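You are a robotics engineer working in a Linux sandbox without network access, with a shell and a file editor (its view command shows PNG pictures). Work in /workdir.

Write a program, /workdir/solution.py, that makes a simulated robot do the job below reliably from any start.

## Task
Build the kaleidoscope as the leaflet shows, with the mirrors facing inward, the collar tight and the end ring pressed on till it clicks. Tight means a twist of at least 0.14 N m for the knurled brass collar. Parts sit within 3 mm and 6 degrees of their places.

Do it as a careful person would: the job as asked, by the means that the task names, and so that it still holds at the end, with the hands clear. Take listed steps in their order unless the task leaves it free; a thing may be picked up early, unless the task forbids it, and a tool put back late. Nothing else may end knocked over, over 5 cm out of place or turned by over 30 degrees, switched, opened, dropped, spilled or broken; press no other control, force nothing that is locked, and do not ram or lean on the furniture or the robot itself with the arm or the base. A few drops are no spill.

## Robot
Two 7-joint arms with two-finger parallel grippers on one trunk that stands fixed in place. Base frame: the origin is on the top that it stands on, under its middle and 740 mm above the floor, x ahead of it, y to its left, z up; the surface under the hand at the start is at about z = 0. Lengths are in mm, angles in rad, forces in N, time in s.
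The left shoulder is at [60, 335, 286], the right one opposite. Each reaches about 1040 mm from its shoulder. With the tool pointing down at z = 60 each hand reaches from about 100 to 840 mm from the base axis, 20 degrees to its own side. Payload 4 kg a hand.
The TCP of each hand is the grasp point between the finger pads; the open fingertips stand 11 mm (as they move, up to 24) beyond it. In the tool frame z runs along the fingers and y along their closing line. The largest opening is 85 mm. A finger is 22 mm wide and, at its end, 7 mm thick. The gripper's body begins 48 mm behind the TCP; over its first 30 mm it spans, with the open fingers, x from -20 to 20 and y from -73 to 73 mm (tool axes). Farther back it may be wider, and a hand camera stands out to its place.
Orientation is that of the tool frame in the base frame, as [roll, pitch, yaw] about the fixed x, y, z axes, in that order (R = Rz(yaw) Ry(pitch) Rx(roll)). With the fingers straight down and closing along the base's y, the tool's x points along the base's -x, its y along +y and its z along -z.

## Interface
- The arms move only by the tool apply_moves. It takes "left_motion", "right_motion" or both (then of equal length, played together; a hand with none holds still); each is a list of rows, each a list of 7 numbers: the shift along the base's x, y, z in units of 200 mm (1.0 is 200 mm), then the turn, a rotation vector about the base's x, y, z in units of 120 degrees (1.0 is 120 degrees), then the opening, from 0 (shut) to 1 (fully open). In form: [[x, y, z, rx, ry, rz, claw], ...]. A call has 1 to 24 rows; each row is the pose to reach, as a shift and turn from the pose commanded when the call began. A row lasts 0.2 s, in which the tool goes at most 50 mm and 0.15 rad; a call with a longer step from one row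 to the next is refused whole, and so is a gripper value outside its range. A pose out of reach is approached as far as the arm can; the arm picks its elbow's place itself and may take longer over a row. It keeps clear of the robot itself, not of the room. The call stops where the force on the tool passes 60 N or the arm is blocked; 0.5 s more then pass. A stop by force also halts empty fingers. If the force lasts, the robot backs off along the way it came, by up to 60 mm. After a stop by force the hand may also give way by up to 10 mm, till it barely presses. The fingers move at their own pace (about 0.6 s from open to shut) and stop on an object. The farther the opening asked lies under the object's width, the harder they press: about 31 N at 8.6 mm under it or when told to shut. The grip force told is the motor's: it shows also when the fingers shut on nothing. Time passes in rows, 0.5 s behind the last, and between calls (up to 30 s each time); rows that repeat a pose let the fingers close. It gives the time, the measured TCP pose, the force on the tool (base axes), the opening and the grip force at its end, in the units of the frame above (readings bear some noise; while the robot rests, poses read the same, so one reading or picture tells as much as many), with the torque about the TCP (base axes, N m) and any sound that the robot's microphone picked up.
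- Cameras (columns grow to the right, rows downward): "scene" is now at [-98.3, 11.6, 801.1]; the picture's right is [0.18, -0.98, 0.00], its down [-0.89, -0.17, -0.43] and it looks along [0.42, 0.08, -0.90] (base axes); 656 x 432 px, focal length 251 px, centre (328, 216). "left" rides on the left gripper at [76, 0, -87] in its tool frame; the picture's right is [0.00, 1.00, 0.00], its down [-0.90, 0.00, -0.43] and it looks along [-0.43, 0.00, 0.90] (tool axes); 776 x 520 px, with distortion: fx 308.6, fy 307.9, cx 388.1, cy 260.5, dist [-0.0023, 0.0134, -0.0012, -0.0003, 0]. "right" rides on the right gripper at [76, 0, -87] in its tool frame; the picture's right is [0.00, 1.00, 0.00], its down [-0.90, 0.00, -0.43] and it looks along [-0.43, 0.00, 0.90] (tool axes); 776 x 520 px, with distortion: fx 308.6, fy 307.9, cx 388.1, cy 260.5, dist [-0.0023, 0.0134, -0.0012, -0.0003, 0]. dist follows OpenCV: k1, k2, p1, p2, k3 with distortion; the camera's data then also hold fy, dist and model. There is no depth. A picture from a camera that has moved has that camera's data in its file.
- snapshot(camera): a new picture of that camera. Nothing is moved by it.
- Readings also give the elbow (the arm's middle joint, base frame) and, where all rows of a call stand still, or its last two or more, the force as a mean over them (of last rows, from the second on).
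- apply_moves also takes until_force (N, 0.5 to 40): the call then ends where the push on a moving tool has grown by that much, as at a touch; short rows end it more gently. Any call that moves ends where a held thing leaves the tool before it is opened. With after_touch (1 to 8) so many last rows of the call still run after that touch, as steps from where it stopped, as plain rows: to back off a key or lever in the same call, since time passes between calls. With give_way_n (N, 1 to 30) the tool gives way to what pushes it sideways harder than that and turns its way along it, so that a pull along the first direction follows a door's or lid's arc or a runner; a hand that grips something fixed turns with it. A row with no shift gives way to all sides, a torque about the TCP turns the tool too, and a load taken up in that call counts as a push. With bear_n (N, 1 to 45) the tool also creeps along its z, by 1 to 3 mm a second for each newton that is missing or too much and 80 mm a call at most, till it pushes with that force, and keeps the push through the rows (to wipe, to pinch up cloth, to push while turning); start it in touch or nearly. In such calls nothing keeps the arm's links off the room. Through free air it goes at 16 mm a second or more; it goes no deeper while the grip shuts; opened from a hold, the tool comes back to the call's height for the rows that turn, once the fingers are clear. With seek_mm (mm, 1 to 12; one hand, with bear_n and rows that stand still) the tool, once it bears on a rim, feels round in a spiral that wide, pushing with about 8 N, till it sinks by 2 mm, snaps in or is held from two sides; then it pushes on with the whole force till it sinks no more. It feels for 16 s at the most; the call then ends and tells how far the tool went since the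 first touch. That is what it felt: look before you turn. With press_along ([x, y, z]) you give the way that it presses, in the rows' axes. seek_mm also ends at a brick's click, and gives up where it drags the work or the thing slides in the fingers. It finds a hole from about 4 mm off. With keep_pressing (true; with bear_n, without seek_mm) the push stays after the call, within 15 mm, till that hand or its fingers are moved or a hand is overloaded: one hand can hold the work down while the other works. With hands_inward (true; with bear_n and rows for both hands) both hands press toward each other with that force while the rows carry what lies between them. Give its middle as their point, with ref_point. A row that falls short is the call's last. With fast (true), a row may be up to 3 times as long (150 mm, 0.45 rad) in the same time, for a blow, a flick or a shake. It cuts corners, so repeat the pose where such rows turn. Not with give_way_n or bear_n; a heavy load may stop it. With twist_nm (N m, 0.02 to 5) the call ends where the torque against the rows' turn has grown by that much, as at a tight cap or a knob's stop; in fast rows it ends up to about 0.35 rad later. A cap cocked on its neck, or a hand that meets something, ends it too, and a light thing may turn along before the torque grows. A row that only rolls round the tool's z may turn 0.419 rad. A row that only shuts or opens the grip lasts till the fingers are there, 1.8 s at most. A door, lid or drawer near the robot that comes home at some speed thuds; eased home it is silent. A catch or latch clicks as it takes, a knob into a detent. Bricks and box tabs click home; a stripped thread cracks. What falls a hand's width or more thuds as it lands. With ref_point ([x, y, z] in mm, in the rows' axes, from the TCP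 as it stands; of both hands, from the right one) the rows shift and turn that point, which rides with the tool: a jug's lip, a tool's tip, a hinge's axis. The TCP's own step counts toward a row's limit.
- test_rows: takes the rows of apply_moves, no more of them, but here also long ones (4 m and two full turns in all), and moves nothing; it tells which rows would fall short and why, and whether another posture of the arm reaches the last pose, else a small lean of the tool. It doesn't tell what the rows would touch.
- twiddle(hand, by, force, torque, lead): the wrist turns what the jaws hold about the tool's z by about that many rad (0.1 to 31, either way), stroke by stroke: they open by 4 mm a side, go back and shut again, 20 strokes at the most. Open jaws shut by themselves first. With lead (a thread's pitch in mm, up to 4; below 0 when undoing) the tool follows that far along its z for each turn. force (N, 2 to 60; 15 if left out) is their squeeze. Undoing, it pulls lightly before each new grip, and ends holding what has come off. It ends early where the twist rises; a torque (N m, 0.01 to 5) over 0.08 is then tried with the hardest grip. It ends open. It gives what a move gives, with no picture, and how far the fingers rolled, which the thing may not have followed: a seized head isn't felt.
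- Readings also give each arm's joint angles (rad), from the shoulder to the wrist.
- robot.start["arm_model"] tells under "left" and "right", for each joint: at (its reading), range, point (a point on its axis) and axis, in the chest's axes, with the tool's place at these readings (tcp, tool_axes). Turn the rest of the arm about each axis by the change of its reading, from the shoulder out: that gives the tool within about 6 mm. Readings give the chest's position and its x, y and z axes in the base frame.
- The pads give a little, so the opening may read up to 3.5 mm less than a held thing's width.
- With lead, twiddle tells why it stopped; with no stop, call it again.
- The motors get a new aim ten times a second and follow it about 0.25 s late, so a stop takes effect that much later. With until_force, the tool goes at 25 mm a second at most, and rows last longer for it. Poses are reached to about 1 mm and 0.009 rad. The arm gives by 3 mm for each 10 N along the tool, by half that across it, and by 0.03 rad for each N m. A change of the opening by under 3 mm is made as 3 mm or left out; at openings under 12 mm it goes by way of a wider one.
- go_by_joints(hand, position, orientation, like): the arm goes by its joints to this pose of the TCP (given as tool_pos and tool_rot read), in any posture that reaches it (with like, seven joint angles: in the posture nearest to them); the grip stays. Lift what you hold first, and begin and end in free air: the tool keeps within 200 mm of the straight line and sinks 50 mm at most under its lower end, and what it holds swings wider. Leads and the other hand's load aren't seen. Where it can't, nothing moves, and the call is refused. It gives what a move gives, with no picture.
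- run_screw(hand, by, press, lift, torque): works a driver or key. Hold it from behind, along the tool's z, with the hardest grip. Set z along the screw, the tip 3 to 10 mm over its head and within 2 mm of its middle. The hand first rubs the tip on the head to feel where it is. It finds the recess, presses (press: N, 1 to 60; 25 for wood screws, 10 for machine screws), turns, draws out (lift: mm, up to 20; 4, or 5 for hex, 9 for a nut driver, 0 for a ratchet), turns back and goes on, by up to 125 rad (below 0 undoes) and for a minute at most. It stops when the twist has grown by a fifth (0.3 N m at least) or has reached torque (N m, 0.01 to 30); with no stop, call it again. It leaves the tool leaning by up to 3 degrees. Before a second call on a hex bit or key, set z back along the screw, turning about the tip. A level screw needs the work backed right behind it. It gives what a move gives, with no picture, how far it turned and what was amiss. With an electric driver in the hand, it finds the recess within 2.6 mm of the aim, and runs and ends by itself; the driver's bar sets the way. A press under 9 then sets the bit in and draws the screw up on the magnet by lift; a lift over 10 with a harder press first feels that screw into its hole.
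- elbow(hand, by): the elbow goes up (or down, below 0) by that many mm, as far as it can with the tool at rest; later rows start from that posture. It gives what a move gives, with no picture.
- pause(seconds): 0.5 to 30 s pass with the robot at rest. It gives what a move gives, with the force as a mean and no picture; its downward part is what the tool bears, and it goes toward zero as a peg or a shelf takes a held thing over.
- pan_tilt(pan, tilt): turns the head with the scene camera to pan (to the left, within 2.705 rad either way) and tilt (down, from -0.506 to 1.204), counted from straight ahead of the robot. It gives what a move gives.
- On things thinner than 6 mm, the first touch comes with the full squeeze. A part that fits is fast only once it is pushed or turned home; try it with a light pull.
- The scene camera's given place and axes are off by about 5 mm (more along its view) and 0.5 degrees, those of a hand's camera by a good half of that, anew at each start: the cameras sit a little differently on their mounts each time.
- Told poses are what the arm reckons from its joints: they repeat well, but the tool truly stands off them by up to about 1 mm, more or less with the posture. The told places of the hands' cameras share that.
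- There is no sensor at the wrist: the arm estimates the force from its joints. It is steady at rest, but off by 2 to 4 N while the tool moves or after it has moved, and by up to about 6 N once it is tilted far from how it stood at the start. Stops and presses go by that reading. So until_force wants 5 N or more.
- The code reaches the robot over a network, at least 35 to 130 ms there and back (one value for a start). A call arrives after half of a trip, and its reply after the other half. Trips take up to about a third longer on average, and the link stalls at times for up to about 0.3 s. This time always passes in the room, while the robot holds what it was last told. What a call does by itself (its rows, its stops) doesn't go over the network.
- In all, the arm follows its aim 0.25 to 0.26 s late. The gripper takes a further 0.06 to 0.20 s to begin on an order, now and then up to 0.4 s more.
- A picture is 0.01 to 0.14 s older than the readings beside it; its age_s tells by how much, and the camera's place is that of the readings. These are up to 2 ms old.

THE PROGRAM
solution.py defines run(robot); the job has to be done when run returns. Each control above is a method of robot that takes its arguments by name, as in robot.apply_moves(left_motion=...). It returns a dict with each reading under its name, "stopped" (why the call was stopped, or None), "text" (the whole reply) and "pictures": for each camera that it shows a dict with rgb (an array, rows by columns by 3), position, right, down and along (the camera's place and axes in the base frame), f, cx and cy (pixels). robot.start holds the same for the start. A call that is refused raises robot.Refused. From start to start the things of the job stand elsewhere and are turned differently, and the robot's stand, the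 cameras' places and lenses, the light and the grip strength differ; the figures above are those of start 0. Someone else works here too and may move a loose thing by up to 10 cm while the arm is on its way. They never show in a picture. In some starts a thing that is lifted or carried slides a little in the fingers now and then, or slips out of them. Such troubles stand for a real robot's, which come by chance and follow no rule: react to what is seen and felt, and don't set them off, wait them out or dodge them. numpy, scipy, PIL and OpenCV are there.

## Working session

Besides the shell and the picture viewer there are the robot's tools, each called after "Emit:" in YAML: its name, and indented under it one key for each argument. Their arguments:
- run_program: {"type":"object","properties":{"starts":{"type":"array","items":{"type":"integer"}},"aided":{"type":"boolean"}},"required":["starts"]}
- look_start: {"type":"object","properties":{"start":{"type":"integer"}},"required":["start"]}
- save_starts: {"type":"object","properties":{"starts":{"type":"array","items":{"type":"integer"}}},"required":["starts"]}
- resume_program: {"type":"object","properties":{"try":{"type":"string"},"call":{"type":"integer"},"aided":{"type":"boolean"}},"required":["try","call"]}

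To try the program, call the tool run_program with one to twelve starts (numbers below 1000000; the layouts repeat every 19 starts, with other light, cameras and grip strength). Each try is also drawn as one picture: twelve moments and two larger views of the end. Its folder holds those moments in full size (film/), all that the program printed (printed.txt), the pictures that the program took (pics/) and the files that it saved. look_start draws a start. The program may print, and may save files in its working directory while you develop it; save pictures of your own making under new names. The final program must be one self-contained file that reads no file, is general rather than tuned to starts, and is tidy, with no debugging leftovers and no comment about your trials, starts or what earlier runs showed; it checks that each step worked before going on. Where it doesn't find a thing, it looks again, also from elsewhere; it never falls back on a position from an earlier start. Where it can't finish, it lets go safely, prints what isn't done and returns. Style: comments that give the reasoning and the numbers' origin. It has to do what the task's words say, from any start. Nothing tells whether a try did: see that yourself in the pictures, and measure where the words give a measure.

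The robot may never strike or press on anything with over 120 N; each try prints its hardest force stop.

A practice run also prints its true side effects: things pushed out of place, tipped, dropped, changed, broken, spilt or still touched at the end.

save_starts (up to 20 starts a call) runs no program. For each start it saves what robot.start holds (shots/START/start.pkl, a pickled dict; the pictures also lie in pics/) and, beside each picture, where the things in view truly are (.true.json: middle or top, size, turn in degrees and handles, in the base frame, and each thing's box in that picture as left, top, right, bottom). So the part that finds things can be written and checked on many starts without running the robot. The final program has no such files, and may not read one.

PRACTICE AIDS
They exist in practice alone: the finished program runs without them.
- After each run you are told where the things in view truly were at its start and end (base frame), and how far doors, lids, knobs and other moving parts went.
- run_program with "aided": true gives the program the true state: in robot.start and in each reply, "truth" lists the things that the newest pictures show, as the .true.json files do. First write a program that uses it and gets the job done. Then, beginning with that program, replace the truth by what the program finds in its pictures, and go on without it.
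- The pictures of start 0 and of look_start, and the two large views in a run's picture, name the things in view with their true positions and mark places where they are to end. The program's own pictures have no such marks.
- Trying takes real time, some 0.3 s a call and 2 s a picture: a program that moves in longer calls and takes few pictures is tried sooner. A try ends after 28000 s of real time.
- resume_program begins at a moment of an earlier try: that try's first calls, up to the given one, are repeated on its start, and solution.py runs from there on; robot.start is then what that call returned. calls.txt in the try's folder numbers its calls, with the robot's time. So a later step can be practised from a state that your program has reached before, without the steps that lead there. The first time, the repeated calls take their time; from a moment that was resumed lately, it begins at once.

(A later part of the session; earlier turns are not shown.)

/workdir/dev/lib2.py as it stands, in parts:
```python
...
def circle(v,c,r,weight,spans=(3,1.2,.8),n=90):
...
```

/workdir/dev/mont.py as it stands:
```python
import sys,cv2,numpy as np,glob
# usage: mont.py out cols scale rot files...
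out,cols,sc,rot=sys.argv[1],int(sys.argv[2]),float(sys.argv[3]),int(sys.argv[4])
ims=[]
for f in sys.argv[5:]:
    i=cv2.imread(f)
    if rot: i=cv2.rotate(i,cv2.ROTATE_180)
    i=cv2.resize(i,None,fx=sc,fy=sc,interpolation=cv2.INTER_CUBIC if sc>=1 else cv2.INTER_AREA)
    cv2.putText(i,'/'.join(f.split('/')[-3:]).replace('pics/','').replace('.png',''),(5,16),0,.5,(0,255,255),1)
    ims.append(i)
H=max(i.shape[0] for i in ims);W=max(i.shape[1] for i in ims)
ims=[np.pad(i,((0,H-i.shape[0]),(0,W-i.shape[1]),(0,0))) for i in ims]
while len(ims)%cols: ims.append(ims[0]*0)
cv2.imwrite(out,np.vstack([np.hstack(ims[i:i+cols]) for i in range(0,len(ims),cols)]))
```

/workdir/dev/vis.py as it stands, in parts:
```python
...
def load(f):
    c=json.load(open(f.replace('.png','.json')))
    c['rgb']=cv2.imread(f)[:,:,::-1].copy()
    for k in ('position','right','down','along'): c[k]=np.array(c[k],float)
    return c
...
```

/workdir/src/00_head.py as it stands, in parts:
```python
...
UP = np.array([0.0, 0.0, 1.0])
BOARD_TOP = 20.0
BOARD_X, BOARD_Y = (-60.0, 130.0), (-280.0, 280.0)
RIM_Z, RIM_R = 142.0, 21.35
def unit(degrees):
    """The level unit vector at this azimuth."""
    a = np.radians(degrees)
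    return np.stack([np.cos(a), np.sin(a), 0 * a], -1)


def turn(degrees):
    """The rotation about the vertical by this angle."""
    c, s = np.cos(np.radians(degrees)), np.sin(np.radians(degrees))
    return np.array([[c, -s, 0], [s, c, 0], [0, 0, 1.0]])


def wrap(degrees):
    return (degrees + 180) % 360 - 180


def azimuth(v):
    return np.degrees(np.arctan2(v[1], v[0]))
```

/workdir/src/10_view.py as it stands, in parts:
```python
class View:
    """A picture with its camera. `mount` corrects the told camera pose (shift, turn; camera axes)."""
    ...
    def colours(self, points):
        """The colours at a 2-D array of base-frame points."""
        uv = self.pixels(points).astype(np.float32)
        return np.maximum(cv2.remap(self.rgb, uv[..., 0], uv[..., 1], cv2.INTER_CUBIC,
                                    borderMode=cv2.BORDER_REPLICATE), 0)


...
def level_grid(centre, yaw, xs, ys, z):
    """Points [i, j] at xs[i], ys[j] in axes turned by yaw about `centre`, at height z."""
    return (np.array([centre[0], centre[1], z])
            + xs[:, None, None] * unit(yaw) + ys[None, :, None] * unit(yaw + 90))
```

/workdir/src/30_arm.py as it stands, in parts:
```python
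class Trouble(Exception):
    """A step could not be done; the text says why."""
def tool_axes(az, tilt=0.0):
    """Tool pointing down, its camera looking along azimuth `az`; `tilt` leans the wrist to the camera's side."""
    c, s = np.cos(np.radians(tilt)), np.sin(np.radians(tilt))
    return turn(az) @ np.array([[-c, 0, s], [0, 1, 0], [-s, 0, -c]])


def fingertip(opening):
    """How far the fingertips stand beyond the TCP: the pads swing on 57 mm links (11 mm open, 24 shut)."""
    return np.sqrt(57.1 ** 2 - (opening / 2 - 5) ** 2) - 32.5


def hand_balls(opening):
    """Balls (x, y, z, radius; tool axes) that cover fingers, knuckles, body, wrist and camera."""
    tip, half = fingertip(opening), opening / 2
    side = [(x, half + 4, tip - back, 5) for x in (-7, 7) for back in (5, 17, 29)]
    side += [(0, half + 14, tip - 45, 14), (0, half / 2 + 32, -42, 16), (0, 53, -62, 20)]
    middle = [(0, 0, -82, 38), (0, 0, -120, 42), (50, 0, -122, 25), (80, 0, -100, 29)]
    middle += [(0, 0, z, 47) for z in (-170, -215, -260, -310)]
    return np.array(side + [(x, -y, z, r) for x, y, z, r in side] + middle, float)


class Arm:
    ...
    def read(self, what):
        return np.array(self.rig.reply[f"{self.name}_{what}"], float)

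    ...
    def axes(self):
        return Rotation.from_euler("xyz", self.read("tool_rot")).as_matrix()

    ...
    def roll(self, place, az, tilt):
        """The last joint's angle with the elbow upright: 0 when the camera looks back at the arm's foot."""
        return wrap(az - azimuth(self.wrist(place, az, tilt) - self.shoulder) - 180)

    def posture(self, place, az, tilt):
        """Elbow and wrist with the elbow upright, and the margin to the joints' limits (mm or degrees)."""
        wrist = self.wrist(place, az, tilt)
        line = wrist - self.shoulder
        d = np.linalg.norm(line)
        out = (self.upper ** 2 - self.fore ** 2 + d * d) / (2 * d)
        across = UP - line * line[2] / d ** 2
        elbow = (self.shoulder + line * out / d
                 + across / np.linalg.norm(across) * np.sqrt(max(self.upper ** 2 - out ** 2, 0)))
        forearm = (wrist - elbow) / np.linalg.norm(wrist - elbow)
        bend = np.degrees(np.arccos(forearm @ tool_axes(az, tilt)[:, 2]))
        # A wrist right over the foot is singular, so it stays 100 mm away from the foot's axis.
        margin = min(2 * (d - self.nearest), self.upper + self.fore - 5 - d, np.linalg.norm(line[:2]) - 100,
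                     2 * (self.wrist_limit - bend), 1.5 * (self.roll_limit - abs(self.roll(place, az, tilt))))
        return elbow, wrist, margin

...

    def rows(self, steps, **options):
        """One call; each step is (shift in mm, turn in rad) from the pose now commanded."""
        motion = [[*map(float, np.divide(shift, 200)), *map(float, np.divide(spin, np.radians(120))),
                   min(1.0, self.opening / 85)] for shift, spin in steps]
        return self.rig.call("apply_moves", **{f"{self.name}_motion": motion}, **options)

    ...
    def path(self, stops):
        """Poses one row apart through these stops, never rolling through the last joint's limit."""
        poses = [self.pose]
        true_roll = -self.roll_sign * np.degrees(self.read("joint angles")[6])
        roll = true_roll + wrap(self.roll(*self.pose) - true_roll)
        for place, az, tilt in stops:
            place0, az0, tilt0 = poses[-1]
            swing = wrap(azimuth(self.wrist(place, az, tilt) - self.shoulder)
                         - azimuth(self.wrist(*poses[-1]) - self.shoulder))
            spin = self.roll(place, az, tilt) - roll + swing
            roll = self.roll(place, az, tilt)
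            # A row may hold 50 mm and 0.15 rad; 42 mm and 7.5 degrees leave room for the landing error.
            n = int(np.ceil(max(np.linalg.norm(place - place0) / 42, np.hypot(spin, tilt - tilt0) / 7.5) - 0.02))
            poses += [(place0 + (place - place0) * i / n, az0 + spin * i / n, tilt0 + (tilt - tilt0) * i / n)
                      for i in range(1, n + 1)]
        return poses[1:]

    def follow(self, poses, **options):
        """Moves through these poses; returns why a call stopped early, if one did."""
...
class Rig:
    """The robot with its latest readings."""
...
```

```bash
cd /workdir; ls -la --time-style=full-iso runs/ | tail -5
```

```text
drwxr-xr-x  4 agent agent 4096 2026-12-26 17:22:37.486336235 +0000 016_start0
drwxr-xr-x  4 agent agent 4096 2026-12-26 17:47:01.622270483 +0000 018_start15
drwxr-xr-x  4 agent agent 4096 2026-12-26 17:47:42.346268654 +0000 018_start3
drwxr-xr-x  4 agent agent 4096 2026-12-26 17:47:34.826268992 +0000 018_start5
drwxr-xr-x  4 agent agent 4096 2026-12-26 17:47:21.318269598 +0000 018_start6
```

```bash
cd /workdir; python dev/mont.py /tmp/m.png 3 1 0 runs/018_start{3,6,5,15}/pics/00[1-9]_scene.png
```

```text
(no output)
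```

View /tmp/m.png

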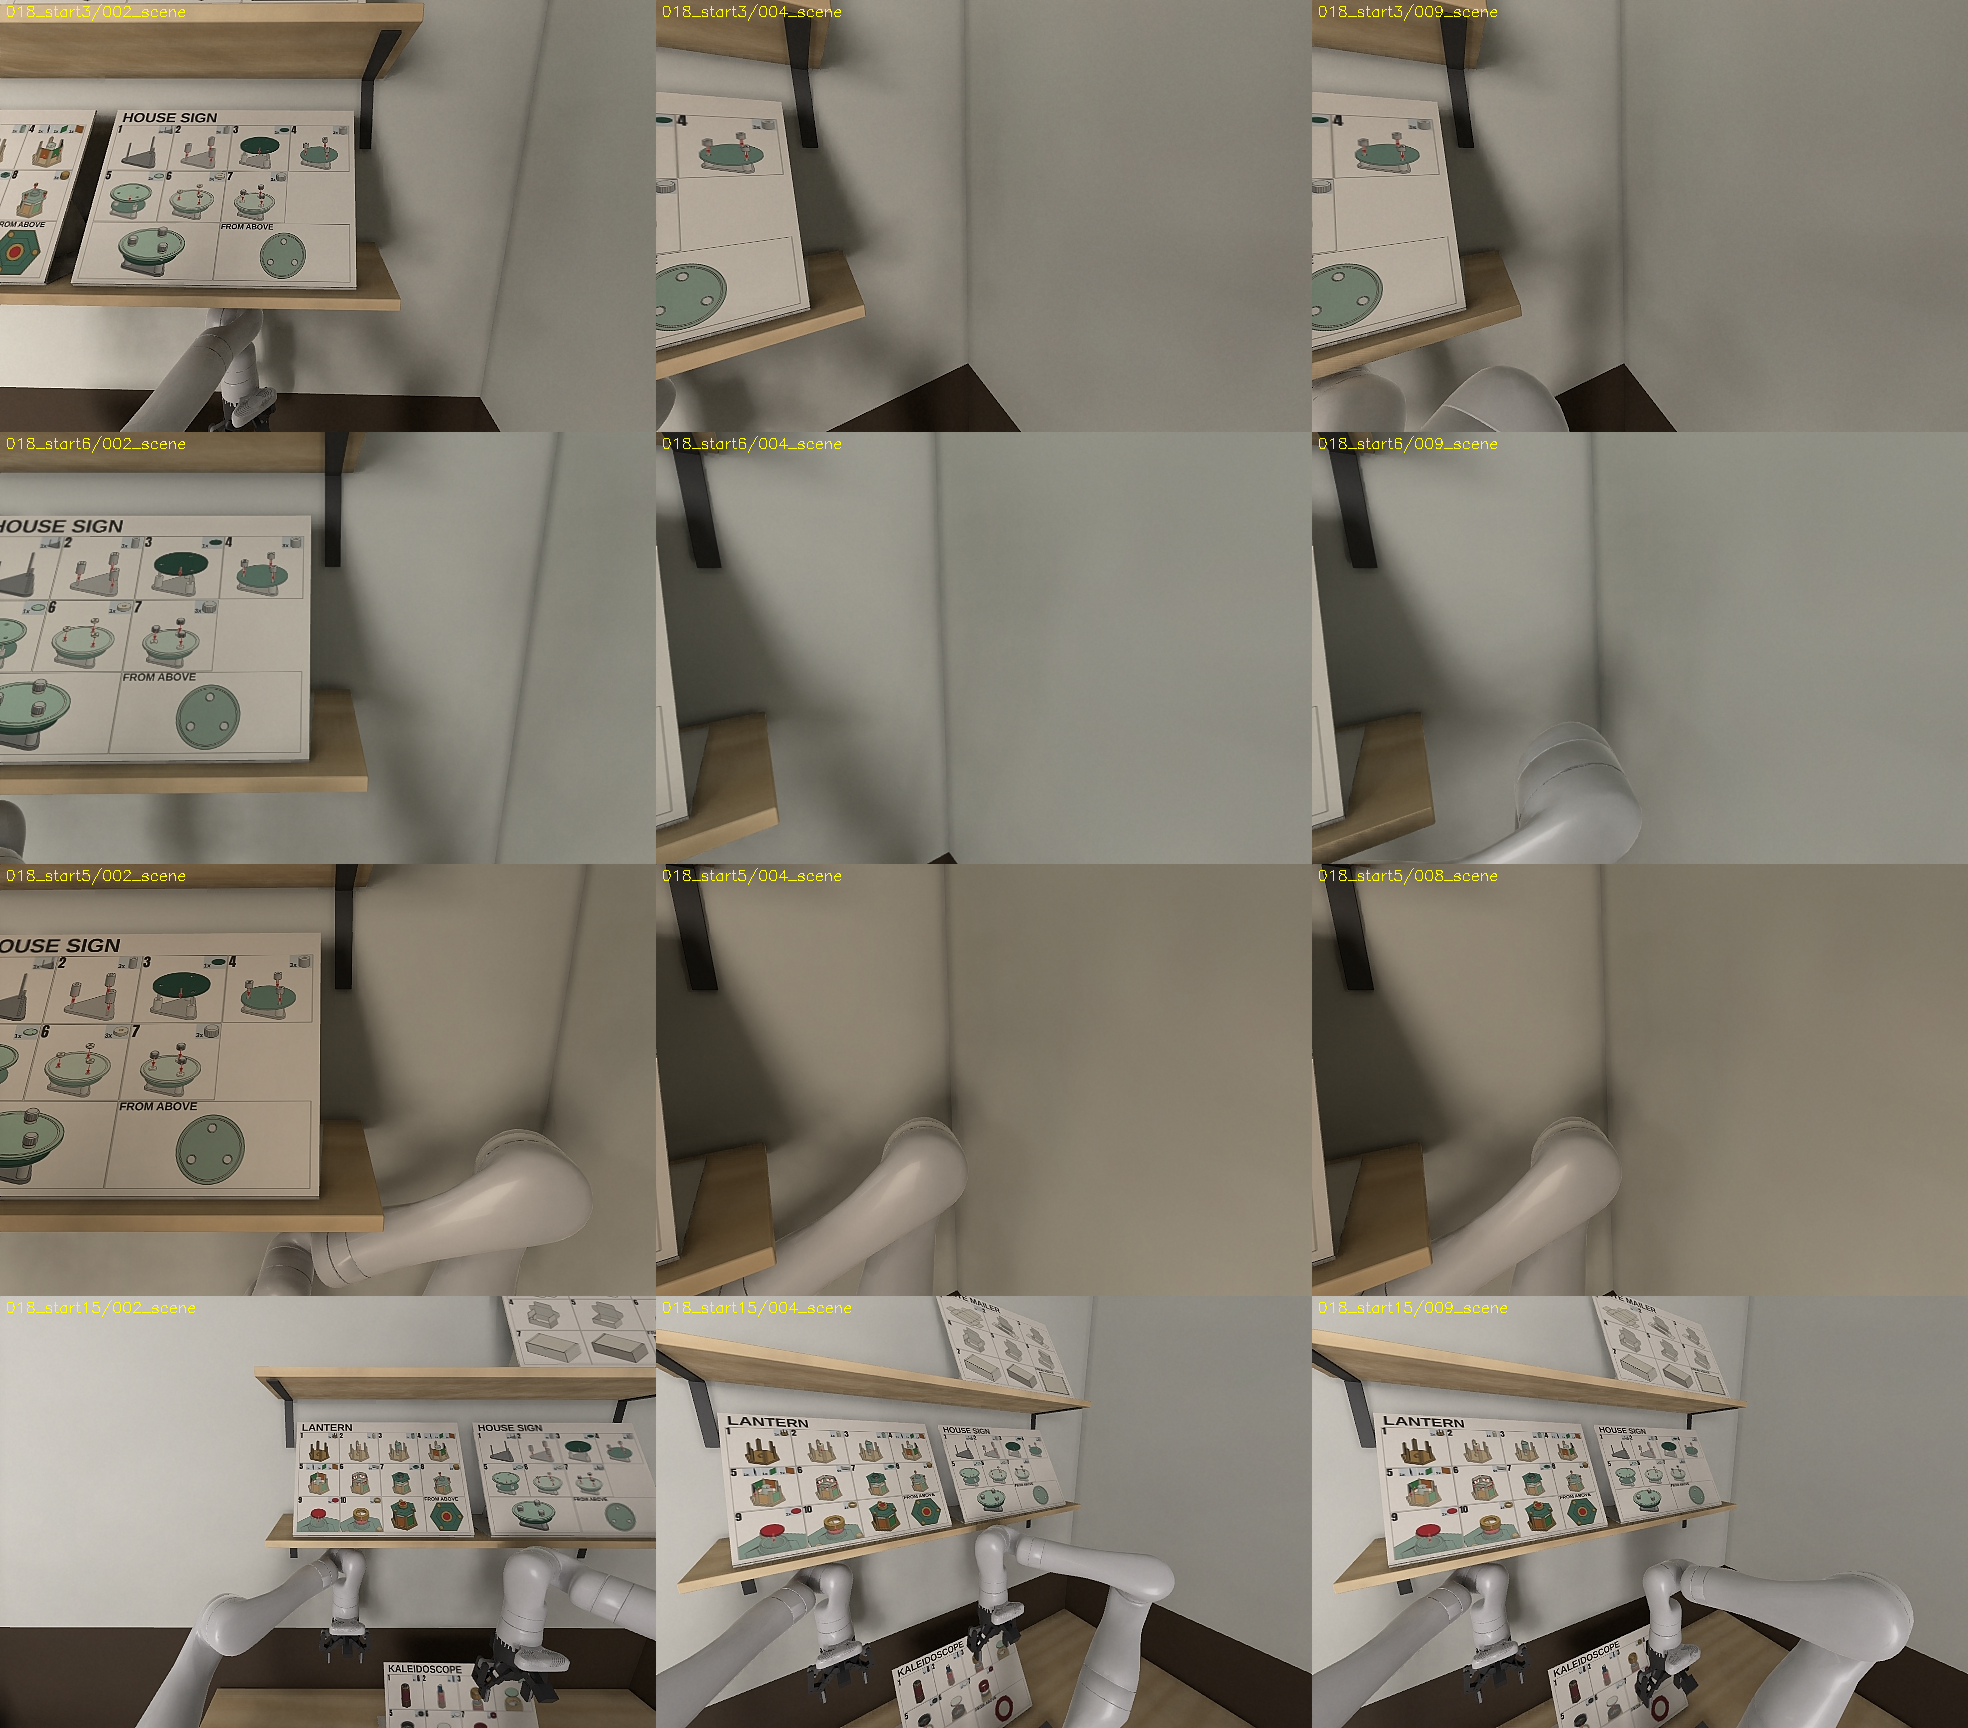

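```bash
cd /workdir; python - <<'E'
import sys;sys.path.insert(0,'dev')
from vis import *
B=json.load(open('dev/boards.json'))
def ray(run,n,u,v):
    c=load(f'runs/018_start{run}/pics/{n:03d}_scene.png');b=B[str(run)]
    R=Rot.from_euler('z',b[2],degrees=True).as_matrix()
    d=c['along']+c['right']*(u-c['cx'])/c['f']+c['down']*(v-c['cy'])/c['f']
    return R.T@(c['position']-[*b[:2],0]),R.T@d/np.linalg.norm(d)
def tri(rs):
    A=sum(np.eye(3)-np.outer(d,d) for p,d in rs);b=sum((np.eye(3)-np.outer(d,d))@p for p,d in rs)
    x=np.linalg.solve(A,b);print(x,[np.linalg.norm(np.cross(x-p,d)).round(1) for p,d in rs]);return x
x=tri([ray(3,2,400,310),ray(5,2,383,366),ray(6,2,367,358),ray(15,4,424,213),ray(3,4,208,315)])
p,d=ray(15,2,266,251);print(p+d*(x[0]-p[0])/d[0])
p,d=ray(3,2,372,243);print('back',p+d*(x[2]+18-p[2])/d[2])
tri([ray(3,2,481,397),ray(5,2,548,236)]) 
p,d=ray(3,2,481,397);print('corner at X=510',p+d*(510-p[0])/d[0])
for s,P in ((3,[[279.8,-272.7,606],[-9,-168,668]]),(6,[[213,-161,608],[-56,-305,690]]),(5,[[218,-266,522],[-1,-425,691]])):
    b=B[str(s)];R=Rot.from_euler('z',b[2],degrees=True).as_matrix()
    print(s,(np.array(P)-[*b[:2],0])@R, (np.array([60,-330,0])-[*b[:2],0])@R)
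i=cv2.imread('runs/018_start15/pics/002_scene.png')[230:420,280:600];cv2.imwrite('/tmp/m.png',cv2.resize(i,None,fx=4,fy=4,interpolation=cv2.INTER_CUBIC))
E
```

```text
[ 278.52 -558.22  655.14] [np.float64(1.8), np.float64(4.6), np.float64(1.2), np.float64(0.7), np.float64(3.7)]
[278.52 438.95 659.05]
back [ 498.59 -547.46  673.14]
[ -83.46 -452.39  901.35] [np.float64(7.4), np.float64(7.4)]
corner at X=510 [ 510.   -848.8   247.05]
3 [[ 350.47 -345.41  606.  ]
 [  72.22 -475.59  668.  ]] [ 235.56 -541.35    0.  ]
6 [[ 275.16 -363.16  608.  ]
 [ 186.77 -655.19  690.  ]] [ 286.48 -590.85    0.  ]
5 [[ 352.24 -434.58  522.  ]
 [ 309.81 -701.86  691.  ]] [ 285.77 -591.55    0.  ]
```

View /tmp/m.png

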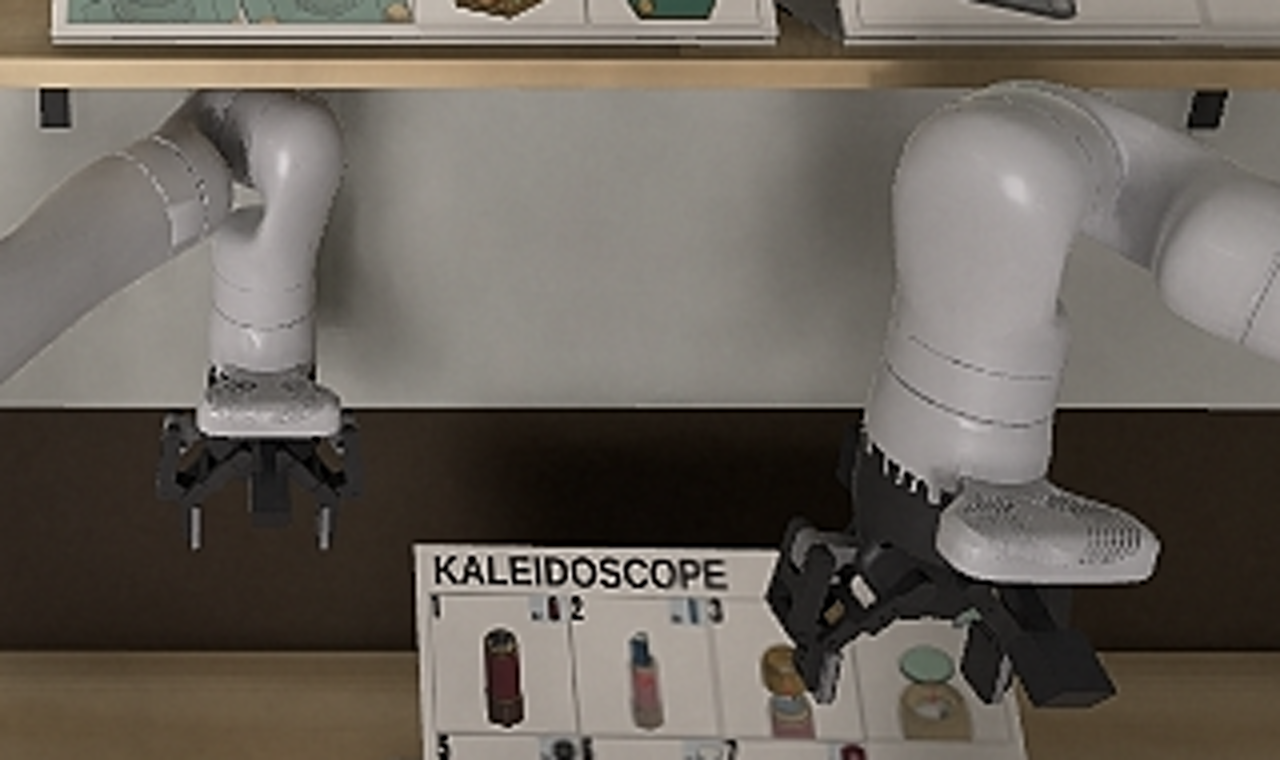

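```bash
cd /workdir; python - <<'E'
import re
s=open('src/30_arm.py').read()
s=s.replace('''    side += [(0, half + 14, tip - 45, 14), (0, half / 2 + 32, -42, 16), (0, 53, -62, 20)]
    middle = [(0, 0, -82, 38), (0, 0, -120, 42), (50, 0, -122, 25), (80, 0, -100, 29)]
    middle += [(0, 0, z, 47) for z in (-170, -215, -260, -310)]
''','''    side += [(0, half + 14, tip - 45, 14), (0, half / 2 + 32, -42, 16), (0, 53, -62, 20), (55, 30, -162, 22)]
    middle = [(0, 0, -82, 38), (0, 0, -120, 42), (52, 0, -120, 22), (80, 0, -100, 24), (55, 0, -165, 24)]
    middle += [(0, 0, z, 45) for z in (-170, -215, -260, -310)]
''').replace("fingers, knuckles, body, wrist and camera","fingers, knuckles, body, wrist and cameras")
a=s.index('    def posture(');b=s.index('    def rows(')
s=s[:a]+'''    def elbow_circle(self, wrist):
        """Middle of the circle on which the elbow can lie, and its upward and sideways radii."""
        line = wrist - self.shoulder
        d = np.linalg.norm(line)
        out = (self.upper ** 2 - self.fore ** 2 + d * d) / (2 * d)
        up = UP - line * line[2] / d ** 2
        up *= np.sqrt(max(self.upper ** 2 - out ** 2, 1)) / np.linalg.norm(up)
        return self.shoulder + line * out / d, up, np.cross(line / d, up)

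    @property
    def swivel(self):
        """How far the elbow now leans from upright (rad); ordinary moves about keep this angle."""
        middle, up, side = self.elbow_circle(self.wrist(*self.pose))
        elbow = self.read("elbow") - middle
        return np.arctan2(elbow @ side, elbow @ up)

    def reach(self, place, az, tilt):
        """The margin to the joints' limits at this pose, scaled to count like a gap in mm."""
        wrist = self.wrist(place, az, tilt)
        line = wrist - self.shoulder
        d = np.linalg.norm(line)
        middle, up, _ = self.elbow_circle(wrist)
        forearm = wrist - middle - up
        bend = np.degrees(np.arccos(forearm @ tool_axes(az, tilt)[:, 2] / np.linalg.norm(forearm)))
        # A wrist right over the foot is singular, so it stays 100 mm away from the foot's axis.
        return min(2.5 * (d - self.nearest), 1.5 * (self.upper + self.fore - 3 - d), np.linalg.norm(line[:2]) - 100,
                   2 * (self.wrist_limit - bend), 2 * (self.roll_limit - abs(self.roll(place, az, tilt))))

    def balls(self, pose, opening, swivel):
        """Balls that cover the hand, and balls that cover the forearm and upper arm, at this pose."""
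        place, az, tilt = pose
        hand = hand_balls(opening)
        hand[:, :3] = place + hand[:, :3] @ tool_axes(az, tilt).T
        wrist = self.wrist(*pose)
        middle, up, side = self.elbow_circle(wrist)
        elbow = middle + up * np.cos(swivel) + side * np.sin(swivel)
        share = np.linspace(0, 1, 7)[1:, None]
        links = np.vstack([wrist + share * (elbow - wrist), elbow + share * (self.shoulder - elbow)])
        return hand, np.c_[links, np.full(len(links), 50.0)]

'''+s[b:]
s=s.replace('''        true_roll = -self.roll_sign * np.degrees(self.read("joint angles")[6])
''','''        joints = np.degrees(self.read("joint angles"))
        # With the wrist bent the other way, the last joint reads half a turn off.
        true_roll = -self.roll_sign * joints[6] if joints[5] > 0 else self.roll(*self.pose)
''')
open('src/30_arm.py','w').write(s)
E
cat > src/40_space.py <<'E'

def gap_to_post(balls, centre, radius, top):
    """Smallest gap between balls and an upright cylinder that stands on the table."""
    out = np.linalg.norm(balls[:, :2] - centre[:2], axis=1) - radius
    over = balls[:, 2] - top
    return np.min(np.hypot(np.maximum(out, 0), np.maximum(over, 0)) + np.minimum(np.maximum(out, over), 0) - balls[:, 3])


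def gap_between(balls, others):
    return np.min(np.linalg.norm(balls[:, None, :3] - others[:, :3], axis=2) - balls[:, 3:] - others[:, 3])


class Space:
    """What stands where, and moves that keep clear of it. The robot itself does not know the room."""

    ENOUGH = 25.0  # a gap beyond this is no better: it covers the errors of the ball model

    def __init__(self, rig, origin, yaw):
        self.rig = rig
        self.origin, self.yaw = np.array([*origin[:2], 0.0]), yaw
        self.posts = {"socket": (0, 0, 50, 50), "barrel": (0, 0, 29, RIM_Z)}
        # The head's pole leans back from the base origin to the scene camera.
        head = np.array(rig.robot.start["pictures"]["scene"]["position"], float)
        pole = np.linspace(0, 1, 20)[:, None] * [-100, 0, head[2]]
        self.pole = np.c_[pole, np.where(pole[:, 2] < 100, 50, 30)]

    def to_base(self, x, y, z):
        return self.origin + turn(self.yaw) @ [x, y, z]

    def to_board(self, point):
        return (point - self.origin) @ turn(self.yaw)

    def gaps(self, arm, pose, opening, swivel=0.0, load=(), low=False, idle=True):
        """Gaps to each kind of obstacle. `load` holds balls for what is in the hand, in tool axes.

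        With `low` the fingers are meant to be down at the work, so only what is above them counts.
        With `idle` the other arm is taken as it stands, else only its foot counts.
        """
        hand, links = arm.balls(pose, opening, swivel)
        for x, y, z, r in load:
            hand = np.vstack([hand, [*(pose[0] + tool_axes(*pose[1:]) @ [x, y, z]), r]])
        both = np.vstack([hand, links])
        other = self.rig.other(arm)
        local = np.c_[self.to_board(both[:, :3]), both[:, 3]]
        x, z, r = local[:, 0], local[:, 2], local[:, 3]
        body = local[r > 5] if low else local
        gaps = [
            arm.reach(*pose),
            min(gap_to_post(body, np.array([px, py]), radius, top) for px, py, radius, top in self.posts.values()),
            # Loose parts may lie anywhere; the tallest reaches 30 mm over the board.
            np.min(body[:, 2] - body[:, 3]) - (BOARD_TOP + 15),
            # The leaflet leans back by 30 degrees, 265 mm high, from just behind the board.
            np.min(np.maximum((BOARD_X[1] + 20 - x) * 0.866 + z * 0.5, z - 265) - r),
            # Behind the leaflet are the wall and, from 655 mm up, its shelves.
            np.min(np.minimum(495 - x, np.hypot(np.maximum(275 - x, 0), np.maximum(655 - z, 0))) - r),
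            gap_between(both, self.pole),
            min(gap_to_post(hand, a.shoulder, 50, a.shoulder[2] + 50) for a in (arm, other)),
        ]
        if idle:
            gaps.append(gap_between(both, np.vstack(other.balls(other.pose, other.opening, other.swivel))))
        return np.array(gaps)

    def tightest(self, arm, poses, load=()):
        """The smallest gap on a path; coming no nearer to a thing than at the path's ends costs nothing."""
        swivel = arm.swivel
        gaps = np.array([self.gaps(arm, pose, arm.opening, swivel, load) for pose in [arm.pose] + poses])
        least, ends = gaps.min(0), np.minimum(gaps[0], gaps[-1])
        return np.min(np.where(least > ends - 2, self.ENOUGH, least))

    def routes(self, start, goal):
        """Lists of stops from start to goal, the simplest first: straight, over an arch, round a side."""
        (p0, az0, tilt0), (p1, az1, tilt1) = start, goal
        yield [goal]
        side = unit(azimuth(p1 - p0) + 90)
        for aside in (0, 70, -70):
            for rise, fall in ((0, 1), (0.35, 1), (0, 0.65), (0.35, 0.65)):
                for z in sorted({max(p0[2], p1[2], h) for h in (0, 240, 290)}):
                    a, b = (np.array([*(p0 + share * (p1 - p0) + aside * side)[:2], z]) for share in (rise, fall))
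                    yield [(a, az0, tilt0), (b, az1, tilt1), goal]
                    yield [(a, az0, tilt0), (a, az1, tilt1), (b, az1, tilt1), goal]
                    yield [(a, az0, tilt0), (b, az0, tilt0), (b, az1, tilt1), goal]

    def plan(self, arm, goal, load=()):
        best_gap, best = -np.inf, None
        for stops in self.routes(arm.pose, goal):
            poses = arm.path(stops)
            gap = min(self.tightest(arm, poses, load), self.ENOUGH)
            if gap > best_gap + 2:
                best_gap, best = gap, poses
            if best_gap > self.ENOUGH - 3:
                break
        return best_gap, best

    def travel(self, arm, goal, load=()):
        """Takes the hand to `goal` through free air."""
        gap, poses = self.plan(arm, goal, load)
        if gap < 3:
            raise Trouble(f"the {arm.name} hand has no free way")
        stopped = arm.follow(poses)
        if stopped:
            raise Trouble(stopped)
        if np.linalg.norm(arm.place - goal[0]) > 6 or abs(wrap(arm.az - goal[1])) > 3:
            raise Trouble(f"the {arm.name} hand fell short of its goal")

    def make_way(self, worker, poses):
        """Swings the other arm aside, at its present height, if it is near the worker at any of these poses."""
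        arm = self.rig.other(worker)
        needed = np.vstack([np.vstack(worker.balls(pose, 85, 0.0)) for pose in poses])
        swivel, (place, az, tilt) = arm.swivel, arm.pose

        def room(pose):
            hand, links = arm.balls(pose, arm.opening, swivel)
            return gap_between(np.vstack([hand, links[:8]]), needed)

        now, heading = room(arm.pose), azimuth(place - arm.shoulder)
        if now > 60:
            return
        options = []
        for swing in range(-120, 121, 15):
            for radius in (240, 300, 360):
                pose = (np.array([*(arm.shoulder + radius * unit(heading + swing))[:2], place[2]]), az + swing, tilt)
                options.append((min(room(pose), 130) - 0.25 * abs(swing), swing, radius))
        for gain, swing, radius in sorted(options, reverse=True):
            if gain < now + 20:
                return
            arc = [(np.array([*(arm.shoulder + radius * unit(heading + s))[:2], place[2]]), az + s, tilt)
                   for s in np.linspace(0, swing, abs(swing) // 30 + 2)]
            path = arm.path(arc)
            gaps = np.array([self.gaps(arm, pose, arm.opening, swivel) for pose in [arm.pose] + path])
            if (gaps.min(0) > np.minimum(gaps[0] - 2, 15))[1:].all():
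                stopped = arm.follow(path)
                if stopped:
                    raise Trouble(stopped)
                return
E
cat > dev/t_plan.py <<'E'
import pickle,numpy as np,glob,json,sys,time
exec(''.join(open(f).read() for f in sorted(glob.glob('src/[0-4]*.py'))))
np.set_printoptions(precision=0,suppress=True,linewidth=170)
B=json.load(open('dev/boards.json'))
class R: pass
PARTS=(('collar',80,170,20,16,56,10,139.5),('clear',-20,-115,38,1.5,44,2.4,167),('dish',-20,-210,20,11,50,5,161),('frost',70,-115,38,2,44,2.6,177.6),('ring',70,-210,20,16,57,9,160))
for s in (0,3,5,6,9,15):
    r=R();r.start=pickle.load(open(f'shots/{s}/start.pkl','rb'))
    rig=Rig(r);b=B[str(s)];S=Space(rig,b[:2],b[2])
    print('start',s)
    for n,x,y,zb,h,w,d,seat in PARTS:
      for arm in rig.arms:
        out=[]
        for t in (-10,-5,0,5,10,15,20,25):
            f=np.array([0,0,fingertip(w)-d])
            def best(c,idle):
                o=[]
                for az in range(0,360,15):
                    p=c-tool_axes(az+b[2],t)@f
                    g=np.min([S.gaps(arm,(p+dz*UP,az+b[2],t),w+14,low=True,idle=idle) for dz in (0,40)],0)
                    g[2]=99
                    o.append((g.min(),az,int(g.argmin())))
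                return max(o)
            S.posts['barrel']=(0,0,29,165)
            a=best(S.to_base(x,y,zb+h),arm.name=='left' and b[2]!=0)
            S.posts['barrel']=(0,0,29,100)
            c=best(S.to_base(0,0,seat+h),False)
            if min(a[0],c[0])>0: out.append('%d:%.0f@%d(%d)/%.0f@%d(%d)'%(t,*a,*c))
        print('  ',n,arm.name,*out)
E
python dev/t_plan.py
```

```text
start 0
   collar left -10:64@180(3)/82@315(1) -5:62@0(0)/82@315(1) 0:66@0(0)/82@330(1) 5:67@0(3)/82@315(1) 10:67@0(3)/82@330(1) 15:68@0(3)/81@285(1) 20:68@0(3)/80@285(1) 25:69@0(3)/79@225(1)
   collar right -10:19@345(3)/19@345(3) -5:19@330(3)/19@345(3) 5:19@150(3)/19@345(3) 10:19@165(3)/19@345(3) 15:19@135(3)/19@345(3) 20:19@135(3)/19@345(3) 25:19@120(3)/19@345(3)
   clear left -10:40@315(1)/99@300(2) -5:24@330(0)/99@315(2) 5:25@150(1)/99@315(2) 10:49@120(1)/99@315(2) 15:62@105(1)/99@315(2) 20:64@105(1)/98@315(1) 25:67@105(5)/97@315(1)
   clear right -10:19@345(3)/19@345(3) -5:19@330(3)/19@345(3) 0:19@330(3)/19@345(3) 5:19@315(3)/19@345(3) 10:19@315(3)/19@345(3) 15:19@165(3)/19@345(3) 20:19@165(3)/19@345(3) 25:19@165(3)/19@225(3)
   dish left -10:59@30(5)/99@300(2) -5:61@285(5)/99@315(2) 0:43@300(0)/99@315(2) 5:60@225(0)/99@315(2) 10:68@225(5)/99@315(2) 15:68@225(5)/99@315(2) 20:66@225(1)/99@315(2) 25:62@210(5)/99@315(1)
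   dish right -10:19@345(3)/19@345(3) -5:19@345(3)/19@345(3) 0:19@345(3)/19@345(3) 5:19@345(3)/19@345(3) 10:19@345(3)/19@345(3) 15:19@345(3)/19@345(3) 20:19@345(3)/19@345(3) 25:19@345(3)/19@225(3)
   frost left -10:51@255(1)/99@300(2) -5:54@90(1)/99@315(2) 0:64@150(1)/99@315(2) 5:62@135(3)/99@315(2) 10:58@75(3)/99@315(2) 15:59@75(3)/99@315(2) 20:59@75(3)/99@315(2) 25:59@75(3)/99@315(2)
   frost right -10:19@345(3)/19@345(3) -5:19@345(3)/19@345(3) 0:19@345(3)/19@345(3) 5:19@345(3)/19@345(3) 10:19@345(3)/19@345(3) 15:19@345(3)/19@345(3) 20:19@345(3)/19@345(3) 25:19@345(3)/19@225(3)
   ring left -10:73@180(3)/99@300(2) -5:63@165(3)/99@315(2) 0:67@15(3)/99@315(2) 5:66@15(5)/99@315(2) 10:59@15(5)/99@315(2) 15:53@15(5)/99@315(2) 20:49@285(3)/99@315(2) 25:46@90(3)/99@300(2)
   ring right -10:19@345(3)/19@345(3) -5:19@345(3)/19@345(3) 0:19@345(3)/19@345(3) 5:19@345(3)/19@345(3) 10:19@345(3)/19@345(3) 15:19@345(3)/19@345(3) 20:19@345(3)/19@345(3) 25:19@345(3)/19@225(3)
start 3
   collar left -10:64@180(3)/82@315(1) -5:62@0(0)/82@315(1) 0:66@0(0)/82@330(1) 5:67@0(3)/82@315(1) 10:67@0(3)/82@330(1) 15:68@0(3)/81@285(1) 20:68@0(3)/80@285(1) 25:69@0(3)/79@225(1)
   collar right -10:19@345(3)/19@345(3) -5:19@330(3)/19@345(3) 5:19@150(3)/19@345(3) 10:19@165(3)/19@345(3) 15:19@135(3)/19@345(3) 20:19@135(3)/19@345(3) 25:19@120(3)/19@345(3)
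   clear left -10:40@315(1)/99@300(2) -5:24@330(0)/99@315(2) 5:25@150(1)/99@315(2) 10:49@120(1)/99@315(2) 15:54@105(7)/99@315(2) 20:52@90(7)/98@315(1) 25:42@90(7)/97@315(1)
   clear right -10:19@345(3)/19@345(3) -5:19@330(3)/19@345(3) 0:19@330(3)/19@345(3) 5:19@315(3)/19@345(3) 10:19@315(3)/19@345(3) 15:19@165(3)/19@345(3) 20:19@165(3)/19@345(3) 25:19@165(3)/19@225(3)
   dish left -10:56@45(7)/99@300(2) -5:58@255(7)/99@315(2) 0:43@300(0)/99@315(2) 5:57@225(7)/99@315(2) 10:56@225(7)/99@315(2) 15:61@240(0)/99@315(2) 20:62@225(7)/99@315(2) 25:60@225(1)/99@315(1)
   dish right -10:19@345(3)/19@345(3) -5:19@345(3)/19@345(3) 0:19@345(3)/19@345(3) 5:19@345(3)/19@345(3) 10:19@345(3)/19@345(3) 15:19@345(3)/19@345(3) 20:19@345(3)/19@345(3) 25:19@345(3)/19@225(3)
   frost left -10:50@240(1)/99@300(2) -5:54@90(1)/99@315(2) 0:64@150(1)/99@315(2) 5:60@135(7)/99@315(2) 10:50@60(1)/99@315(2) 15:46@60(7)/99@315(2) 20:41@45(0)/99@315(2) 25:32@60(7)/99@315(2)
   frost right -10:19@345(3)/19@345(3) -5:19@345(3)/19@345(3) 0:19@345(3)/19@345(3) 5:19@345(3)/19@345(3) 10:19@345(3)/19@345(3) 15:19@345(3)/19@345(3) 20:19@345(3)/19@345(3) 25:19@345(3)/19@225(3)
   ring left -10:52@135(7)/99@300(2) -5:37@120(7)/99@315(2) 0:20@315(7)/99@315(2) 5:37@300(7)/99@315(2) 10:50@300(3)/99@315(2) 15:50@300(3)/99@315(2) 20:49@285(3)/99@315(2) 25:46@255(3)/99@300(2)
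   ring right -10:19@345(3)/19@345(3) -5:19@345(3)/19@345(3) 0:19@345(3)/19@345(3) 5:19@345(3)/19@345(3) 10:19@345(3)/19@345(3) 15:19@345(3)/19@345(3) 20:19@345(3)/19@345(3) 25:19@345(3)/19@225(3)
start 5
   collar left -10:67@0(3)/82@330(1) -5:67@0(3)/82@315(1) 0:67@0(3)/82@345(1) 5:67@0(3)/82@345(1) 10:67@0(3)/82@315(1) 15:68@0(3)/81@285(1) 20:68@0(3)/80@285(1) 25:69@0(3)/79@315(1)
   collar right
   clear left 15:22@165(1)/99@300(2) 20:38@135(0)/98@300(1) 25:45@135(1)/97@300(1)
   clear right
   dish left -10:8@345(0)/99@315(2) 10:11@150(0)/99@300(2) 15:74@150(0)/99@300(2) 20:83@195(3)/99@300(2) 25:83@210(3)/99@300(1)
   dish right
   frost left -10:45@90(1)/99@315(2) -5:54@90(1)/99@330(2) 0:53@165(0)/99@330(2) 5:62@135(3)/99@330(2) 10:58@120(3)/99@300(2) 15:58@120(3)/99@300(2) 20:57@90(3)/99@300(2) 25:57@90(3)/97@120(6)
   frost right
   ring left -10:59@30(3)/99@315(2) -5:60@30(3)/99@330(2) 0:60@30(3)/99@330(2) 5:53@225(3)/99@285(2) 10:51@225(3)/99@285(2) 15:49@240(3)/99@300(2) 20:49@240(3)/99@300(2) 25:46@255(3)/99@300(2)
   ring right
start 6
   collar left -10:67@0(3)/82@330(1) -5:67@0(3)/82@315(1) 0:67@0(3)/82@345(1) 5:67@0(3)/82@315(1) 10:67@0(3)/82@315(1) 15:68@0(3)/81@285(1) 20:68@0(3)/80@285(1) 25:69@0(3)/79@315(1)
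   collar right
   clear left 15:22@165(1)/99@300(2) 20:36@135(0)/98@300(1) 25:45@135(1)/97@300(1)
   clear right
   dish left -10:7@345(0)/99@315(2) 10:10@150(0)/99@285(2) 15:65@165(7)/99@300(2) 20:61@195(7)/99@300(2) 25:60@210(7)/99@300(1)
   dish right
   frost left -10:45@90(1)/99@315(2) -5:54@90(1)/99@330(2) 0:51@165(0)/99@330(2) 5:62@135(3)/99@285(2) 10:58@90(3)/99@285(2) 15:57@90(3)/99@300(2) 20:57@90(3)/99@300(2) 25:52@90(7)/96@120(6)
   frost right
   ring left -10:50@240(3)/99@315(2) -5:55@30(7)/99@330(2) 0:60@30(3)/99@330(2) 5:53@225(3)/99@285(2) 10:49@240(3)/99@285(2) 15:49@240(7)/99@300(2) 20:46@255(3)/99@300(2) 25:46@255(3)/99@300(2)
   ring right
start 9
   collar left -10:67@0(3)/24@75(6) -5:67@0(3)/27@150(6) 0:67@0(3)/38@225(6) 5:67@0(3)/53@195(6) 10:67@0(3)/61@195(6) 15:68@0(3)/66@195(0) 20:68@0(3)/65@210(6) 25:69@0(3)/66@210(6)
   collar right -10:64@0(0)/23@330(6) -5:67@0(3)/5@45(0) 5:67@0(3)/11@195(0) 10:59@345(3)/51@195(0) 15:52@330(3)/69@195(6) 20:52@330(3)/76@195(6) 25:52@330(3)/76@195(6)
   clear left -10:21@90(6)/29@75(6) 10:3@225(0)/62@210(6) 15:15@225(1)/67@210(6) 20:9@210(0)/68@210(6) 25:5@210(1)/68@210(6)
   clear right 20:39@135(0)/77@195(6) 25:63@105(0)/77@195(6)
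   dish left 25:9@255(0)/67@210(6)
   dish right -10:50@345(0)/29@75(6) -5:13@315(0)/23@75(6) 5:15@120(0)/53@195(6) 10:80@120(0)/62@195(6) 15:99@150(2)/71@195(6) 20:99@135(2)/76@195(6) 25:99@135(2)/77@195(6)
   frost left -10:13@105(0)/30@75(6) 10:9@270(0)/62@210(6) 15:31@255(1)/67@210(6) 20:27@255(1)/68@210(6) 25:24@255(1)/68@210(6)
   frost right -10:43@15(1)/34@315(6) -5:31@0(0)/27@315(6) 5:39@150(0)/53@195(6) 10:58@120(3)/63@195(6) 15:58@120(3)/71@195(6) 20:57@90(3)/76@195(6) 25:59@75(3)/77@195(6)
   ring left
   ring right -10:67@15(3)/28@75(6) -5:67@15(3)/22@75(6) 0:74@0(0)/15@315(0) 5:60@30(3)/52@195(0) 10:55@30(0)/61@195(6) 15:55@45(3)/69@195(6) 20:55@45(3)/76@195(6) 25:56@45(3)/76@195(6)
start 15
   collar left -10:67@0(3)/24@75(6) -5:67@0(3)/27@150(6) 0:67@0(3)/38@225(6) 5:67@0(3)/53@195(6) 10:67@0(3)/61@195(6) 15:68@0(3)/66@195(0) 20:68@0(3)/65@210(6) 25:69@0(3)/66@210(6)
   collar right -10:64@0(0)/23@330(6) -5:67@0(3)/5@45(0) 5:67@0(3)/10@195(0) 10:59@345(3)/51@195(0) 15:52@330(3)/69@195(6) 20:52@330(3)/76@195(6) 25:52@330(3)/76@195(6)
   clear left -10:21@90(6)/29@75(6) 10:3@225(0)/62@210(6) 15:15@225(1)/67@210(6) 20:9@210(0)/68@210(6) 25:5@210(1)/68@210(6)
   clear right 20:38@135(0)/77@195(6) 25:63@105(0)/77@195(6)
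   dish left 25:9@255(0)/67@210(6)
   dish right -10:49@345(0)/29@75(6) -5:13@315(0)/23@75(6) 5:14@120(0)/53@195(6) 10:80@120(0)/62@195(6) 15:99@150(2)/71@195(6) 20:99@135(2)/76@195(6) 25:99@135(2)/77@195(6)
   frost left -10:13@105(0)/30@75(6) 10:9@270(0)/62@210(6) 15:31@255(1)/67@210(6) 20:27@255(1)/68@210(6) 25:24@255(1)/68@210(6)
   frost right -10:43@15(1)/34@315(6) -5:31@0(0)/27@315(6) 5:39@150(0)/53@195(6) 10:58@120(3)/63@195(6) 15:58@120(3)/71@195(6) 20:57@90(3)/76@195(6) 25:59@75(3)/77@195(6)
   ring left
   ring right -10:67@15(3)/28@75(6) -5:67@15(3)/22@75(6) 0:74@0(0)/14@315(0) 5:60@30(3)/52@195(0) 10:55@30(0)/61@195(6) 15:55@45(3)/69@195(6) 20:55@45(3)/76@195(6) 25:56@45(3)/76@195(6)
```

```bash
cd /workdir; cat > dev/load.py <<'E'
import glob,json,pickle,sys
exec(''.join(open(f).read() for f in sorted(glob.glob('/workdir/src/[0-8]*.py'))))
np.set_printoptions(precision=2,suppress=True,linewidth=170)
BOARDS=json.load(open('/workdir/dev/boards.json'))
def pic(f):
    c=json.load(open(f.replace('.png','.json')));c['rgb']=cv2.imread(f)[:,:,::-1].copy();return c
def view(f,m=np.zeros(6)): return View(pic(f),np.array(m,float))
def patch(v,c,z,half=35,res=.15,yaw=0,g=.6):
    a=np.arange(-half,half+1e-6,res)
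    im=v.colours(level_grid(c,yaw,-a,-a,z))
    return np.ascontiguousarray((np.clip(im/255,0,1)**g*255).astype(np.uint8))
def ring(im,r,half=35,res=.15,col=(0,255,255),c=(0,0)):
    for a in np.arange(0,360,15):
        cv2.circle(im,(int(round((half-c[1]+r*np.cos(np.radians(a)))/res)),int(round((half-c[0]+r*np.sin(np.radians(a)))/res))),1,col,-1)
    return im
def mont(ims,cols,f='/tmp/m.png'):
    H=max(i.shape[0] for i in ims);W=max(i.shape[1] for i in ims)
    ims=[np.pad(i,((0,H-i.shape[0]),(0,W-i.shape[1]),(0,0))) for i in ims]
    while len(ims)%cols: ims.append(ims[0]*0)
    cv2.imwrite(f,np.vstack([np.hstack(ims[i:i+cols]) for i in range(0,len(ims),cols)])[:,:,::-1])
def label(im,t): cv2.putText(im,t,(4,14),0,.45,(255,255,0),1);return im
M0=np.array([-.03,.05,2.9,-2.16e-3,-1.5e-3,-2.63e-3])
E
python - <<'E'
exec(open('/workdir/dev/load.py').read())
d='runs/016_start0/pics/%03d_left.png';B=(276.,219.)
ims=[]
for n,z,rs in ((315,165,(22.5,25.5)),(315,157.5,(16.55,22.5)),(335,165,(22.5,25.5)),(352,165,(22.5,25.5)),(364,177,(22.5,25.25)),(383,177,(22.5,25.25)),(393,179,(22,25)),(409,179,(22,25)),(435,184,(17.2,28.5))):
    im=patch(view(d%n,M0),B,z,yaw=135)
    for r in rs: ring(im,r)
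    ims.append(label(im,f'{n} z{z}'))
v=view('runs/002_start0/pics/008_left.png',M0)
for n in (6,10,15):
    ims.append(ring(patch(view('runs/002_start0/pics/%03d_left.png'%n,M0),B,142,yaw=135,g=.4),21.35))
mont(ims,4)
E
```

```text
(no output)
```

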